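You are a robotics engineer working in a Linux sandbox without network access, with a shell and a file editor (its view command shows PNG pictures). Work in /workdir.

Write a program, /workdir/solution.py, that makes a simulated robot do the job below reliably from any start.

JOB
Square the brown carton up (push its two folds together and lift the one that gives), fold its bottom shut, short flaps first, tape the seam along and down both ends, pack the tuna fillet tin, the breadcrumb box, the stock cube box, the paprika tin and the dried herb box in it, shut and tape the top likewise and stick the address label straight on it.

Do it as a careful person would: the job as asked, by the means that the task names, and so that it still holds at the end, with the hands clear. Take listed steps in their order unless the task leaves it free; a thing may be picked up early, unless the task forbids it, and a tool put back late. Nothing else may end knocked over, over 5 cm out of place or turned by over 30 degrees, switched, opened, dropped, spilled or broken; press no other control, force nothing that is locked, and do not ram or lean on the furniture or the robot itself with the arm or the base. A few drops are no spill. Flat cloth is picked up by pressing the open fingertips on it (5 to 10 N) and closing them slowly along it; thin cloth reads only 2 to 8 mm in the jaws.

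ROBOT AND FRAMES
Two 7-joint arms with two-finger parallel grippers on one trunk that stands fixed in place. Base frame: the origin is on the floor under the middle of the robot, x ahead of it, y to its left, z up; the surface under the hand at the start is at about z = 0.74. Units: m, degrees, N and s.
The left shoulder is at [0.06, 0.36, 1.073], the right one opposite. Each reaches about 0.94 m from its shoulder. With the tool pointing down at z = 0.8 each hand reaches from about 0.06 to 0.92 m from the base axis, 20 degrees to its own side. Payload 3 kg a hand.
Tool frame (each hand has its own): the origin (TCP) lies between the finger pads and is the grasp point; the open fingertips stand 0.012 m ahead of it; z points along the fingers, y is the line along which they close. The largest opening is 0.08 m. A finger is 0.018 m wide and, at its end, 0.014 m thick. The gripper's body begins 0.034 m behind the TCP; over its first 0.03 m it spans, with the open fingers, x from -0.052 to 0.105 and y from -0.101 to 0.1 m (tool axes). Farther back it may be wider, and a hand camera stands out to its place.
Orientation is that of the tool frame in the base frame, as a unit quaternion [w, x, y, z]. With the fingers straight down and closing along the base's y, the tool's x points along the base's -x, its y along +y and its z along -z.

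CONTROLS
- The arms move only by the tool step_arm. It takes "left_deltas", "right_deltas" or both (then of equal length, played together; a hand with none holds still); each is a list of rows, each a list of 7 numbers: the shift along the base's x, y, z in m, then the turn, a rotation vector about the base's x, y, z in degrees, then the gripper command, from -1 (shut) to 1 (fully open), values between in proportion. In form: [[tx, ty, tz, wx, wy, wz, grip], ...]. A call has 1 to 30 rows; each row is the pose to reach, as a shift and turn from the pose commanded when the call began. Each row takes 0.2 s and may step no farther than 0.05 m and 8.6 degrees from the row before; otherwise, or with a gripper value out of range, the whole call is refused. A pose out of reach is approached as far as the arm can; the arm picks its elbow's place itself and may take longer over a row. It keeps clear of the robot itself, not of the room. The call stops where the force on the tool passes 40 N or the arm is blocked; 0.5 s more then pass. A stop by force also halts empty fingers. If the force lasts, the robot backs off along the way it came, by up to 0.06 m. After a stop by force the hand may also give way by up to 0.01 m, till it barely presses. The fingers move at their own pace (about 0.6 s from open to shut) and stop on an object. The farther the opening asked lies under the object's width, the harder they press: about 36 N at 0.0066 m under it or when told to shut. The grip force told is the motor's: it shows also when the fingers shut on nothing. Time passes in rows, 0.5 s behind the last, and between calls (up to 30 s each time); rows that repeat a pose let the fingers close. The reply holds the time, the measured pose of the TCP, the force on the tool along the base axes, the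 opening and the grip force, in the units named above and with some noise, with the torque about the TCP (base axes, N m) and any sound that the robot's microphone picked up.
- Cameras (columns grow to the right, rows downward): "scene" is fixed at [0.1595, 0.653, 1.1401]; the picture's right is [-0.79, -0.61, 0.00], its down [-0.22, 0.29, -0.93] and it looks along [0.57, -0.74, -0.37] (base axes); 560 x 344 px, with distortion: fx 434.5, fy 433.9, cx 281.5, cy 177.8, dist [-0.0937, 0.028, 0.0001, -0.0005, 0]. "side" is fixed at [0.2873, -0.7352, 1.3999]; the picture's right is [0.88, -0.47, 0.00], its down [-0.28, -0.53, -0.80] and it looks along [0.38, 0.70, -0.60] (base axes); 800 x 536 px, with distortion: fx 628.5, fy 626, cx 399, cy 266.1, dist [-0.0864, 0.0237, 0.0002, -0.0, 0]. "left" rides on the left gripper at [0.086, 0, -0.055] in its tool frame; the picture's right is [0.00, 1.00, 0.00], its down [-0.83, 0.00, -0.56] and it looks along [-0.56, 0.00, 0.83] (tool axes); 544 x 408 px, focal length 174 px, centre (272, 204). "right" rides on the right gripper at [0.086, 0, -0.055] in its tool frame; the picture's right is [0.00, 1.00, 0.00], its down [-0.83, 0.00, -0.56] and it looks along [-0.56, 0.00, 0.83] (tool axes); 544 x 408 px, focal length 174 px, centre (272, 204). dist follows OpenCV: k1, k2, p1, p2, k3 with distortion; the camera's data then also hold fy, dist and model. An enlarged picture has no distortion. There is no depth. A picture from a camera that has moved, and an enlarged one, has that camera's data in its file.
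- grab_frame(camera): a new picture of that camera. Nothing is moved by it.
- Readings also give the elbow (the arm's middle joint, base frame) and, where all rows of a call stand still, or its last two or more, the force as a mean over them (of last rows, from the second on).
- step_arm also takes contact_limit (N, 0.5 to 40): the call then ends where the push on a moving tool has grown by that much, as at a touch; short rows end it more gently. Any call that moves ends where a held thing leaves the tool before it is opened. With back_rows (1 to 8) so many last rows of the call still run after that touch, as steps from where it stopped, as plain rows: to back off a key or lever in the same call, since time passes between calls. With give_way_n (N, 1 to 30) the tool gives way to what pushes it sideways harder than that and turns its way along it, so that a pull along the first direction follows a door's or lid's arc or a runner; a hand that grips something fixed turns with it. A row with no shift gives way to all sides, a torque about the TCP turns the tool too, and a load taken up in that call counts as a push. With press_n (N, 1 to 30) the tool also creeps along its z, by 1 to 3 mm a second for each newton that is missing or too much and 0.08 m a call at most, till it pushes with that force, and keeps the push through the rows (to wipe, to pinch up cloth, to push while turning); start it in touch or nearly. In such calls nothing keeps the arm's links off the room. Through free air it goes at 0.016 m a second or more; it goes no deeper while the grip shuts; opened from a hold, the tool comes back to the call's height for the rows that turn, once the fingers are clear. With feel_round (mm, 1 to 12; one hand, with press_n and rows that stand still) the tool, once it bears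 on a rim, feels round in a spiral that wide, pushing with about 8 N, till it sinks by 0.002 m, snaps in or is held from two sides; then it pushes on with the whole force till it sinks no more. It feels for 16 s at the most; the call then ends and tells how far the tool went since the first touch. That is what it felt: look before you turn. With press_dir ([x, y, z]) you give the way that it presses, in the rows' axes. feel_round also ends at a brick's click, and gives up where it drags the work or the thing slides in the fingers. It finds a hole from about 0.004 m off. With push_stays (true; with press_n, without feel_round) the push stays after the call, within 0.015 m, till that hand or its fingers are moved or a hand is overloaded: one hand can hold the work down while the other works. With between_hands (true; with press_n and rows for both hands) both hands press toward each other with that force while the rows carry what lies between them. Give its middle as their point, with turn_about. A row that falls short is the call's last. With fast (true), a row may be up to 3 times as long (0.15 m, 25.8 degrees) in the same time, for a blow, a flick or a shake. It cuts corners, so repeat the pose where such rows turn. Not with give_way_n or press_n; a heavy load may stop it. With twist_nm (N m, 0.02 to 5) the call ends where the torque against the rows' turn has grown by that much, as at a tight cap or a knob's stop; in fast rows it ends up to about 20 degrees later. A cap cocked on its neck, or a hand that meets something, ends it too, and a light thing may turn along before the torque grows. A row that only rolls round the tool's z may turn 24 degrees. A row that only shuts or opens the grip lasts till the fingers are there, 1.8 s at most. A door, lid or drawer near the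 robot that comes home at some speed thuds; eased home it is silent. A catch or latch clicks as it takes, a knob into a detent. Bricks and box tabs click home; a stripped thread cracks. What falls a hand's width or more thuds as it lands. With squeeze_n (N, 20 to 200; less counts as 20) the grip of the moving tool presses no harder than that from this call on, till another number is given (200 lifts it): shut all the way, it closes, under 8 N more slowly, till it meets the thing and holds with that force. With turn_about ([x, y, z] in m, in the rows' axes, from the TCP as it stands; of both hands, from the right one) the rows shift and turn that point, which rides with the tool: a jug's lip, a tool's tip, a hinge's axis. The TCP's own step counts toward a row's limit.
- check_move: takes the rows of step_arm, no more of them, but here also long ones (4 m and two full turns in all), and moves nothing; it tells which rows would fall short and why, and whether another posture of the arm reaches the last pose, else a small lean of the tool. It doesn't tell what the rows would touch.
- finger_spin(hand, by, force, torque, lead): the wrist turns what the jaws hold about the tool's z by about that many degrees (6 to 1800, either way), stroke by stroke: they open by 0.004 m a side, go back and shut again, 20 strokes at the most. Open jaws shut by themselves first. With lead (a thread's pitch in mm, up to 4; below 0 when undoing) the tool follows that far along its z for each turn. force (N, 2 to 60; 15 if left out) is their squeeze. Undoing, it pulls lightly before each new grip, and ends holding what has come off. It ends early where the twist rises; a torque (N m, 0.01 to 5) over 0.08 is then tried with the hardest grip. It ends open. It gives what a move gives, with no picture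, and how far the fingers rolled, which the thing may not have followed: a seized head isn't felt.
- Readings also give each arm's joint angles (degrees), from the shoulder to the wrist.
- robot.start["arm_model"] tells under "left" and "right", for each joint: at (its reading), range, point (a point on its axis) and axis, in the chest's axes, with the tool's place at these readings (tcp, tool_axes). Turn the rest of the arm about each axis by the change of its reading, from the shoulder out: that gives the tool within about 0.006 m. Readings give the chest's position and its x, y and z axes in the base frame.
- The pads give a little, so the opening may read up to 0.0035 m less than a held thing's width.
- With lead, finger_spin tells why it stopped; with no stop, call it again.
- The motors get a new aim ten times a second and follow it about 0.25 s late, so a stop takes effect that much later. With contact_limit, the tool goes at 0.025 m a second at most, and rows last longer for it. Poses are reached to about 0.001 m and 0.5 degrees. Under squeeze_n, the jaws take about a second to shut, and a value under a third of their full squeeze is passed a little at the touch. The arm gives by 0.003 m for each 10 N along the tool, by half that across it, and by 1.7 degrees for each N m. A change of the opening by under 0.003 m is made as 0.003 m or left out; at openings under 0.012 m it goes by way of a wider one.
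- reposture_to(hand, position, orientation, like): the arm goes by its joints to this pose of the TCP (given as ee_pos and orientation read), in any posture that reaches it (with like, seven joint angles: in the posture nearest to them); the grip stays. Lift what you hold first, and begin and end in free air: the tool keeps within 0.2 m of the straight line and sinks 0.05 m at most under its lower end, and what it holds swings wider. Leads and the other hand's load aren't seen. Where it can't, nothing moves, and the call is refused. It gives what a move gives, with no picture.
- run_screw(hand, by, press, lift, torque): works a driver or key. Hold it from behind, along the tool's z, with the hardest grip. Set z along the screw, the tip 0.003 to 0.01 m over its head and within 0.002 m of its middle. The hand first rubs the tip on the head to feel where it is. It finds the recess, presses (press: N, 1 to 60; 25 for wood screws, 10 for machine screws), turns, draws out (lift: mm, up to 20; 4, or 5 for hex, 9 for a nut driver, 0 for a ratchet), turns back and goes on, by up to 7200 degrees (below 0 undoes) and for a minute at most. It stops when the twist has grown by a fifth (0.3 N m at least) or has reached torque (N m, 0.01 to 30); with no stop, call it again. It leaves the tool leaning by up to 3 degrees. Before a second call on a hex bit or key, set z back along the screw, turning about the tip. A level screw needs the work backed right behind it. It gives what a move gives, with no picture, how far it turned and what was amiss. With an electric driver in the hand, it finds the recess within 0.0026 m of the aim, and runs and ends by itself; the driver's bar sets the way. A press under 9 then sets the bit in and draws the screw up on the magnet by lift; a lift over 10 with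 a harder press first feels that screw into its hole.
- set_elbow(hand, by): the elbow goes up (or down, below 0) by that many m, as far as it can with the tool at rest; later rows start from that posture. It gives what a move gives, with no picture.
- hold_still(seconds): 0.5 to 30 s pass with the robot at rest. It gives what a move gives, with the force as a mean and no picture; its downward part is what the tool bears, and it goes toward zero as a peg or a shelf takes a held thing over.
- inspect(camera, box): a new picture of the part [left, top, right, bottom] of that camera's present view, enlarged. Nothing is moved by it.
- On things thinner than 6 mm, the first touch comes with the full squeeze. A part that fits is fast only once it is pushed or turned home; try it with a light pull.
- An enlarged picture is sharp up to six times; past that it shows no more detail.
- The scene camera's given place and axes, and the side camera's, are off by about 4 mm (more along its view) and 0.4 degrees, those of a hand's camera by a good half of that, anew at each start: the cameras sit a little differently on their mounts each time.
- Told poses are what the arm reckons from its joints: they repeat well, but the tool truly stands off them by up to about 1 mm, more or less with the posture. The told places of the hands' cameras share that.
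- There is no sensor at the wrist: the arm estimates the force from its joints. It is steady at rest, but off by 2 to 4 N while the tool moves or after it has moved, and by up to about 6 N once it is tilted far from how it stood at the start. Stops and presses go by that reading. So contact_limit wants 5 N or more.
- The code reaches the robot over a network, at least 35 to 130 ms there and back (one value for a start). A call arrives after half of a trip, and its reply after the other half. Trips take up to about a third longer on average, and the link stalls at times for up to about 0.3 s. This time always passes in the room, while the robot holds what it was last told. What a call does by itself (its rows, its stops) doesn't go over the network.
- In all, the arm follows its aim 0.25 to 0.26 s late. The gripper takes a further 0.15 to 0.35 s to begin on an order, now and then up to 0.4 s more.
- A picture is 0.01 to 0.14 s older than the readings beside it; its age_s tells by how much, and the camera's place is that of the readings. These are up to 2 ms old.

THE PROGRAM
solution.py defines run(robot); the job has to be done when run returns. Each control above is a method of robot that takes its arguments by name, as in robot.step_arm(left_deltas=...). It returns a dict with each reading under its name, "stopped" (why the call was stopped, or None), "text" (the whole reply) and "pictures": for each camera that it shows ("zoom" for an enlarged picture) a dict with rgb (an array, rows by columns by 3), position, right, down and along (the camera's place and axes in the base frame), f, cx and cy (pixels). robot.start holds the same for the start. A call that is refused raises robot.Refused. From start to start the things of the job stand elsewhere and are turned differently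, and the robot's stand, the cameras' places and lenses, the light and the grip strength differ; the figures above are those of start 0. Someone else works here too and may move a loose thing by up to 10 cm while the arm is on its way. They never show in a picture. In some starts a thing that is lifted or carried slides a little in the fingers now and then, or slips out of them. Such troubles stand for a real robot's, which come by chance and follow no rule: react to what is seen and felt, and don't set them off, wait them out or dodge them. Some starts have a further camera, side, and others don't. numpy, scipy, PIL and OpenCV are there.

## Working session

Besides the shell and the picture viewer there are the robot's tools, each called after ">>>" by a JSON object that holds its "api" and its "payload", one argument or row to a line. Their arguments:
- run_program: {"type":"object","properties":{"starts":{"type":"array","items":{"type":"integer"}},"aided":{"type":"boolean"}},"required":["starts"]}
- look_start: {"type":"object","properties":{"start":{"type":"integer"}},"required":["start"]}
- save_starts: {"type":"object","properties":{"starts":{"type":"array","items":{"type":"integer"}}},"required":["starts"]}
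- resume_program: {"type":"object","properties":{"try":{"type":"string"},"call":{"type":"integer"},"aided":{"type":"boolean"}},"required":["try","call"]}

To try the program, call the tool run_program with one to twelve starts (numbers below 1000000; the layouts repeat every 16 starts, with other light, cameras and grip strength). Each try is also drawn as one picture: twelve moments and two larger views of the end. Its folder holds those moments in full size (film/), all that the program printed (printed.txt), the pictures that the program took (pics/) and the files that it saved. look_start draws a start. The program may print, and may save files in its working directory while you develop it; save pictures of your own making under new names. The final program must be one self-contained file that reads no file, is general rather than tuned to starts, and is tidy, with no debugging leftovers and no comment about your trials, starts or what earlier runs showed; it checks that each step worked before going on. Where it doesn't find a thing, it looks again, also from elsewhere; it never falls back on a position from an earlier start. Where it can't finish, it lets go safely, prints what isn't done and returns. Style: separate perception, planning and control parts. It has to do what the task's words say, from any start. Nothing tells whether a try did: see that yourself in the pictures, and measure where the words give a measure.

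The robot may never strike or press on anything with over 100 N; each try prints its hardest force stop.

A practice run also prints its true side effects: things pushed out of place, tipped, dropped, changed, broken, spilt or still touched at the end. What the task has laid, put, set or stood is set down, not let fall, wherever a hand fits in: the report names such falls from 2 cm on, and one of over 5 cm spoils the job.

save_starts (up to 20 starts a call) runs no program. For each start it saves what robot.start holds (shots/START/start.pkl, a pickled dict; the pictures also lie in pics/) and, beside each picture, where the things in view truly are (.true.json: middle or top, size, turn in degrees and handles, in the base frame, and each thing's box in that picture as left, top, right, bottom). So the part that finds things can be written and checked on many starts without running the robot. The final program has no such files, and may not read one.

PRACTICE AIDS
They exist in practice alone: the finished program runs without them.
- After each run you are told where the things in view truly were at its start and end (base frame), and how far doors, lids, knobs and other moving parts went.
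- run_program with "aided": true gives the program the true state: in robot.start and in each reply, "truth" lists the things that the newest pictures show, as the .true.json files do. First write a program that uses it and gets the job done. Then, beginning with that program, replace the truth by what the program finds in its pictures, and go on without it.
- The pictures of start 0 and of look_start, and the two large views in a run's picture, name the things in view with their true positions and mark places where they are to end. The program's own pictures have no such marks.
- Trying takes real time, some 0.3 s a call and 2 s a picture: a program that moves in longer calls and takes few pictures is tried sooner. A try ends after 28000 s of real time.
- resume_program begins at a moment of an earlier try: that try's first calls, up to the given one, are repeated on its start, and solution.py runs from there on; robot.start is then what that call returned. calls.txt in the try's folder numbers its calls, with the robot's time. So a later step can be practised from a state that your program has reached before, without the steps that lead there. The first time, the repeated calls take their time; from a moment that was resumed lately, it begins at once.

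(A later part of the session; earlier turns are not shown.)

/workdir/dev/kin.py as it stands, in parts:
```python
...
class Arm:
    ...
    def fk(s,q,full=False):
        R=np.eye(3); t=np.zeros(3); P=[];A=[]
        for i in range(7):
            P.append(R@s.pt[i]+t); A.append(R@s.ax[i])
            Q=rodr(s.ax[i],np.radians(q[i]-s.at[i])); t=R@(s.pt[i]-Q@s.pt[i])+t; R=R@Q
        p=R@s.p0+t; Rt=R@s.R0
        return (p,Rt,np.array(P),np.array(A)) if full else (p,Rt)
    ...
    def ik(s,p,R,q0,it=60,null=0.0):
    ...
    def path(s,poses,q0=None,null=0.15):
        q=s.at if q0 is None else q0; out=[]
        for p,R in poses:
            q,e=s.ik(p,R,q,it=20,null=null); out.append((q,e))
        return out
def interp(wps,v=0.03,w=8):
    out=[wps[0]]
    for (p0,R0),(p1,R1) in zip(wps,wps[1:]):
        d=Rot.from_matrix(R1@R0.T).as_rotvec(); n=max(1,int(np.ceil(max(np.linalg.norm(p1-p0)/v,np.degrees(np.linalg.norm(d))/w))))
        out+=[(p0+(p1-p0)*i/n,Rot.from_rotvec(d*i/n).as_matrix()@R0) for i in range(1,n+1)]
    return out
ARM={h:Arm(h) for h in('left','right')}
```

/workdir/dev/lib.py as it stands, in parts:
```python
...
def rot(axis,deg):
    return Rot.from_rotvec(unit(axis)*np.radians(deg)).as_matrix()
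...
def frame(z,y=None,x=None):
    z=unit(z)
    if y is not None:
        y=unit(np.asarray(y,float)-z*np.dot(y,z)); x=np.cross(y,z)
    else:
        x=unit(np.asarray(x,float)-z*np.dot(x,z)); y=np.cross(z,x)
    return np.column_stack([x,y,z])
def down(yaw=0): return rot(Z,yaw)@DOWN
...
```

View /workdir/v/a.png

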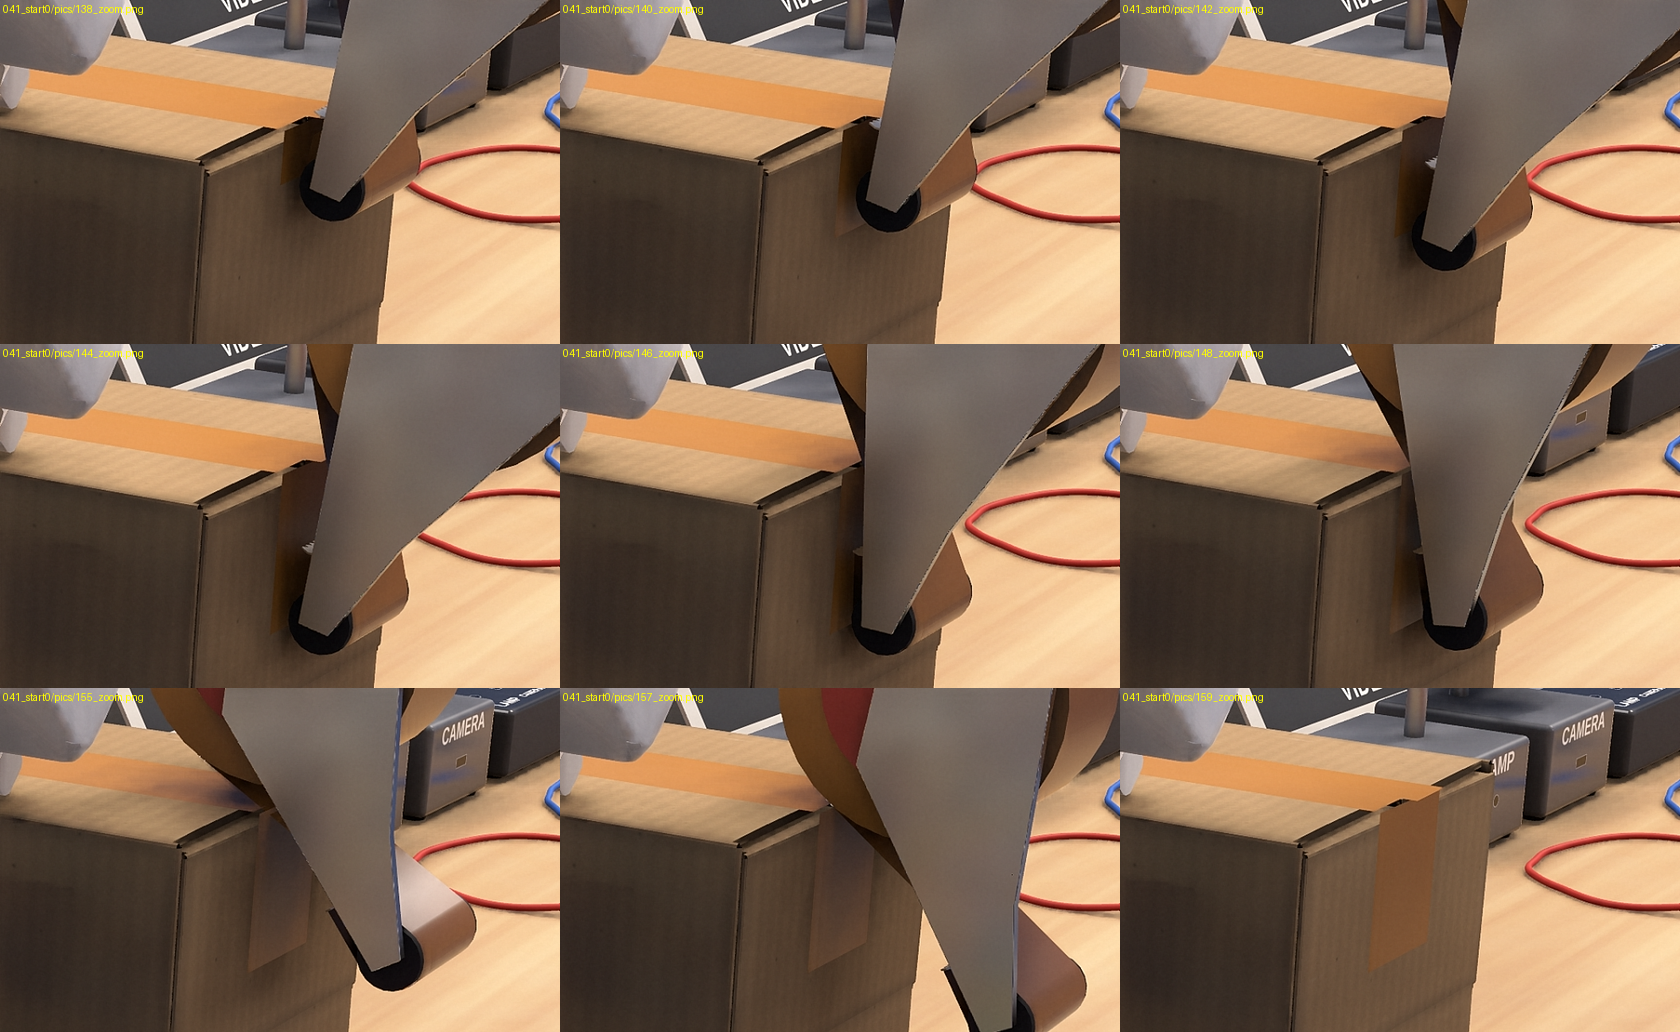

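```bash
cd /workdir
python - <<'EOF'
import json,glob,pickle,numpy as np
for s in range(16):
    T={}
    for f in glob.glob(f'shots/{s}/pics/*.true.json'):
        for t in json.load(open(f))['things']: T[t['name']]=t
    S=pickle.load(open(f'shots/{s}/start.pkl','rb'))
    o=f"{s:2d} {'S' if 'side' in S['pictures'] else '-'} "
    for k,n in (('brown carton','C'),('tuna fillet tin','tu'),('breadcrumb box','br'),('stock cube box','st'),('paprika tin','pa'),('dried herb box','he'),('address label','L'),('red tape gun','G')):
        t=T.get(k); o+=f"{n}({t['centre'][0]:.2f},{t['centre'][1]:+.2f},{t['yaw']:+4.0f}) " if t else f'{n}(-)              '
    print(o, np.round(S['chest position'],3))
EOF
```

```text
 0 S C(0.74,-0.12,-105) tu(0.57,+0.21,+135) br(0.73,+0.21, +93) st(0.56,+0.10, -92) pa(0.64,+0.08, -93) he(0.75,+0.07, -89) L(0.84,+0.17,-107) G(-)               [-0.     0.     1.073]
 1 S C(0.67,-0.21, -84) tu(0.57,+0.12, -96) br(0.70,+0.11, -94) st(0.56,-0.00, -91) pa(0.63,+0.01, -75) he(0.74,+0.01, -85) L(0.84,+0.10,-114) G(-)               [-0.    -0.     1.073]
 2 S C(0.71,-0.24, -57) tu(0.57,+0.15, +94) br(0.68,+0.09,-113) st(0.66,-0.01,+171) pa(0.80,+0.17, +84) he(0.56,+0.01,  +7) L(0.79,+0.04,-101) G(-)               [-0.    -0.     1.073]
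 3 S C(0.68,-0.23,-100) tu(0.59,+0.15, +34) br(0.71,+0.15, -67) st(0.56,+0.04, -84) pa(0.72,+0.02,-124) he(0.88,-0.13, -59) L(0.85,+0.07, -77) G(-)               [-0.     0.     1.073]
 4 S C(0.69,-0.18, -62) tu(0.59,+0.15, +93) br(0.67,+0.19,-101) st(0.56,+0.04, -88) pa(0.64,+0.05, -87) he(0.72,+0.05,-106) L(0.85,+0.09, -68) G(-)               [-0.    -0.     1.073]
 5 S C(0.62,-0.21, -83) tu(0.58,+0.14, -82) br(0.68,+0.10, -71) st(0.55,+0.00, +50) pa(0.64,-0.01, +77) he(0.71,-0.01, -88) L(0.80,+0.10,-109) G(-)               [-0.    -0.     1.073]
 6 S C(0.66,-0.23,-106) tu(0.57,+0.10, -80) br(0.70,+0.17, -19) st(0.54,-0.01, -64) pa(0.76,-0.07,-178) he(0.68,+0.05,+168) L(0.83,+0.07, -78) G(-)               [-0.    -0.     1.073]
 7 S C(0.70,-0.22, -92) tu(0.57,+0.16, -89) br(0.67,+0.13, -71) st(0.58,+0.06, -86) pa(0.66,+0.03, -92) he(0.76,-0.01, -92) L(0.85,+0.04,-111) G(-)               [-0.    -0.     1.073]
 8 S C(0.64,-0.11, -80) tu(0.56,+0.25, -81) br(0.67,+0.25, +54) st(0.57,+0.12, -85) pa(0.66,+0.09,-112) he(0.81,+0.25, +90) L(0.83,+0.13,-109) G(-)               [0.    0.    1.073]
 9 S C(0.65,-0.24, -65) tu(0.60,+0.13, -72) br(0.71,+0.10,-109) st(0.56,+0.01,+157) pa(0.64,-0.01, -99) he(0.72,-0.01, +32) L(0.86,+0.05,-102) G(-)               [-0.    -0.     1.073]
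10 S C(0.70,-0.21, -55) tu(0.60,+0.14,+106) br(0.80,+0.15,+141) st(0.56,+0.02,-132) pa(0.64,+0.00,-112) he(0.76,-0.00, -99) L(0.86,+0.00,-104) G(-)               [0.    0.    1.073]
11 S C(0.68,-0.29, -69) tu(0.67,+0.07,-104) br(0.87,+0.08, -29) st(0.56,-0.01,-113) pa(0.66,-0.07,-114) he(0.75,-0.06,-115) L(0.84,-0.04, -90) G(-)               [-0.     0.     1.073]
12 S C(0.68,-0.30,-106) tu(0.60,+0.07, -79) br(0.71,+0.04,+124) st(0.84,+0.12,+122) pa(0.57,-0.06, +25) he(0.73,-0.08,-177) L(0.82,-0.01, -91) G(-)               [-0.    -0.     1.073]
13 S C(0.75,-0.21, -93) tu(0.57,+0.11, -83) br(0.67,+0.14, -65) st(0.71,+0.02, -50) pa(0.61,-0.02,  +4) he(0.78,+0.15,-176) L(0.84,+0.00,-101) G(-)               [-0.    -0.     1.073]
14 S C(0.69,-0.34, -90) tu(0.59,+0.02,-126) br(0.71,+0.05,-103) st(0.55,-0.13, -86) pa(0.61,-0.10, +83) he(0.75,-0.07, -74) L(0.84,-0.08,-103) G(-)               [0.    0.    1.073]
15 S C(0.70,-0.22, -95) tu(0.57,+0.14, -54) br(0.76,+0.14, +14) st(0.57,-0.03, +66) pa(0.66,-0.01, +88) he(0.71,+0.02, -86) L(0.82,+0.01, -77) G(-)               [ 0.    -0.     1.073]
```

```bash
cd /workdir/dev; cat > reach1.py <<'EOF'
from kin import *
L=ARM['left']; Rr=ARM['right']
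def ok(A,p,R,q0=None):
    for q in ([q0] if q0 is not None else [])+[A.at,np.array([20,60,0,50,0,60,0.]),np.array([20,60,0,50,-60,90,-40.])]:
        qq,e=A.ik(p,R,q,it=80)
        if e<1e-3: return qq
def lim(name,f,x0=0.645):
    last=None;q=None
    for y in np.arange(-0.14,-0.5,-0.01):
        p,R=f(np.array([x0,y,0])); qq=ok(L,p,R,q)
        if qq is None: break
        last=y;q=qq
    print(f'{name:28s} last y {last and round(last,2)}',None if q is None else q.round())
def tilt(t): return frame(-Z*np.cos(np.radians(t))-Y*np.sin(np.radians(t)),x=Y)
for dx in (0,-0.05):
    for t in (20,30): lim(f'splay t{t} dx{dx}',lambda c:(c+[dx,0.06,1.04],tilt(t)))
    for t in (45,55): lim(f'long t{t} dx{dx}',lambda c:(c+[dx,0.015,0.92],tilt(t)))
for p in (0,20,40,55):
    R=frame(X*np.sin(np.radians(p))-Z*np.cos(np.radians(p)),y=Y)
    lim(f'hold p{p}',lambda c:(c+[-0.095,0,0.925],R)); lim(f'hold p{p} high',lambda c:(c+[-0.11,0.01,0.99],R))
for t in (45,60):
  for r in (-65,0,25):
    lim(f'clamp t{t} r{r}',lambda c:(c+[0,0.085,0.86],rot(Y,r)@tilt(t)))
lim('down',lambda c:(c+[0,0,0.9],down(0)))
lim('down -80',lambda c:(c+[0,0,0.9],down(-80)))
EOF
python reach1.py; python -c "
from kin import *
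print(ARM['left'].rng, ARM['right'].rng)"
```

```text
splay t20 dx0                last y -0.3 [ 37.  60.  15.  35.   2.  72. -47.]
splay t30 dx0                last y -0.33 [ 38.  59.  13.  41.  12.  61. -51.]
long t45 dx0                 last y -0.34 [ 38.  80.  27.  27.  12.  46. -60.]
long t55 dx0                 last y -0.35 [ 42.  77.  12.  33.  45.  40. -77.]
splay t20 dx-0.05            last y -0.35 [ 43.  60.  14.  36.   1.  70. -42.]
splay t30 dx-0.05            last y -0.38 [ 44.  59.  10.  40.  13.  59. -47.]
long t45 dx-0.05             last y -0.38 [ 47.  72.  10.  38.  32.  40. -63.]
long t55 dx-0.05             last y -0.4 [ 42.  84.  38.  27.  10.  35. -63.]
hold p0                      last y -0.27 [ 44.  63.  19.  42. -17.  76.  57.]
hold p0 high                 last y -0.29 [ 50.  66.  12.  27. -11.  88.  55.]
hold p20                     last y -0.32 [ 50.  66.  19.  40. -37.  67.  69.]
hold p20 high                last y -0.34 [ 57.  68.   6.  26. -24.  76.  63.]
hold p40                     last y -0.36 [ 64.  76.  -8.  26. -31.  62.  74.]
hold p40 high                last y -0.37 [ 53.  68.  30.  35. -67.  70.  80.]
hold p55                     last y -0.37 [ 79.  80. -49.  38.  -7.  50.  80.]
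hold p55 high                last y -0.39 [ 55.  76.  42.  28. -97.  72.  86.]
clamp t45 r-65               last y None None
clamp t45 r0                 last y -0.4 [ 42.  81.  12.  30.  32.  42. -68.]
clamp t45 r25                last y -0.34 [ 34.  79.  15.  32.  39.  63. -61.]
clamp t60 r-65               last y -0.38 [  20.   97.   62.   55.  -41.  -18. -103.]
clamp t60 r0                 last y -0.41 [ 43.  80.   8.  34.  63.  38. -91.]
clamp t60 r25                last y -0.38 [ 35.  86.  22.  25.  47.  54. -67.]
down                         last y -0.19 [ 37.  67.  16.  38. -15.  76.  47.]
down -80                     last y -0.19 [ 36.  68.  19.  37. -18.  76. -32.]
[[-164.  164.]
 [ -99.   99.]
 [-164.  164.]
 [   6.  174.]
 [-164.  164.]
 [ -33.  179.]
 [-209.  119.]] [[-164.  164.]
 [ -99.   99.]
 [-164.  164.]
 [   6.  174.]
 [-164.  164.]
 [ -33.  179.]
 [-209.  119.]]
```

```bash
cd /workdir/dev; cat > reach2.py <<'EOF'
from kin import *
def tilt(t,o,cam=1): return frame(-Z*np.cos(np.radians(t))-o*np.sin(np.radians(t)),x=o*cam)
for cam in (1,-1):
 for y0 in (-0.19,-0.32):
  for t in ((40,50,60) if cam>0 else (60,70)):
    for h,o in (('left',Y),('right',-Y)):
        A=ARM[h]; p=np.array([0.645,y0,0.87])+o*0.085
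        w=interp([A.fk(A.at),(p+Z*0.15+o*0.1,down(-80*o[1]*cam)),(p,tilt(t,o,cam))])
        q,e=A.path(w)[-1]; s=''
        for sg in(-1,1):
            out=A.path([(p,rot(Y,sg*r)@tilt(t,o,cam)) for r in range(0,91,5)],q)
            good=[i*5 for i,(qq,e) in enumerate(out) if e<2e-3]; n=0
            while n<len(out) and out[n][1]<2e-3: n+=1
            s+=f' to {sg*(n-1)*5:4d} q{out[max(n-1,0)][0].round()}'
        print('cam',cam,y0,'tilt',t,h[0],s)
EOF
python reach2.py
```

```text
cam 1 -0.19 tilt 40 l  to  -45 q[  6.  56.  38. 107.   4. -29. -97.] to   60 q[ 14.  86.  40.  26.  22.  96. -41.]
cam 1 -0.19 tilt 40 r  to  -45 q[ -14.   23.   17.  127.  107.   36. -205.] to   90 q[-15.  90.  28.  26.  33. 137. -34.]
cam 1 -0.19 tilt 50 l  to  -55 q[ -10.   75.   59.  107.   -6.  -33. -122.] to   85 q[ 13.  91.  37.  26.  43.  99. -26.]
cam 1 -0.19 tilt 50 r  to  -50 q[ -18.   26.   16.  126.  101.   49. -208.] to   90 q[-13.  71.   6.  57.  51. 125. -47.]
cam 1 -0.19 tilt 60 l  to  -80 q[ -17.   95.   63.   99.  -46.  -32. -128.] to   90 q[  4.  76.  34.  59.  54.  82. -35.]
cam 1 -0.19 tilt 60 r  to  -50 q[ -24.   31.   19.  123.   91.   58. -205.] to   90 q[-14.  63.   5.  72.  56. 116. -51.]
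cam 1 -0.32 tilt 40 l  to  -60 q[ 48.  65.  -4.  80.   2. -32. -68.] to   25 q[ 23.  77.  38.  40.  10.  62. -54.]
cam 1 -0.32 tilt 40 r  to  -50 q[ -30.   25.   16.  126.   94.   45. -208.] to   70 q[-18.  81.   4.  28.  34. 137. -66.]
cam 1 -0.32 tilt 50 l  to  -60 q[ 21.  73.  37.  80. -10. -32. -97.] to   40 q[ 25.  86.  41.  26.  20.  70. -50.]
cam 1 -0.32 tilt 50 r  to  -50 q[ -35.   29.   18.  122.   84.   55. -204.] to   85 q[-24.  87.  14.  25.  41. 139. -43.]
cam 1 -0.32 tilt 60 l  to  -85 q[  11.   97.   58.   66.  -51.  -33. -112.] to   60 q[ 23.  90.  44.  26.  34.  72. -42.]
cam 1 -0.32 tilt 60 r  to  -55 q[ -43.   35.   23.  118.   76.   63. -206.] to   90 q[-23.  72.   2.  54.  52. 129. -49.]
cam -1 -0.19 tilt 60 l  to  -90 q[  6.  50.  30. 102. 139.  52. -88.] to   65 q[ 25.  62.  -3.  67.  80.  87. 119.]
cam -1 -0.19 tilt 60 r  to  -90 q[-24.  37.  15. 124. 104.  76. -72.] to   85 q[  5.  64. -25.  71.  75. 127. 119.]
cam -1 -0.19 tilt 70 l  to  -90 q[  4.  52.  31.  99. 123.  52. -79.] to   70 q[ 19.  59.   7.  76.  83.  78. 117.]
cam -1 -0.19 tilt 70 r  to  -90 q[-24.  39.  14. 118.  92.  79. -67.] to   85 q[  3.  57. -19.  83.  76. 118. 118.]
cam -1 -0.32 tilt 60 l  to  -90 q[ 21.  61.  29.  79. 146.  41. -90.] to   45 q[ 37.  73.  -6.  46.  83.  72. 115.]
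cam -1 -0.32 tilt 60 r  to  -90 q[-35.  40.  11. 117.  91.  82. -66.] to   80 q[ -8.  71. -25.  57.  69. 134. 115.]
cam -1 -0.32 tilt 70 l  to  -90 q[ 20.  63.  29.  77. 128.  42. -77.] to   60 q[ 32.  71.   4.  52.  87.  69. 119.]
cam -1 -0.32 tilt 70 r  to  -90 q[-35.  43.  11. 110.  80.  87. -62.] to   85 q[ -7.  66. -26.  69.  75. 130. 118.]
```

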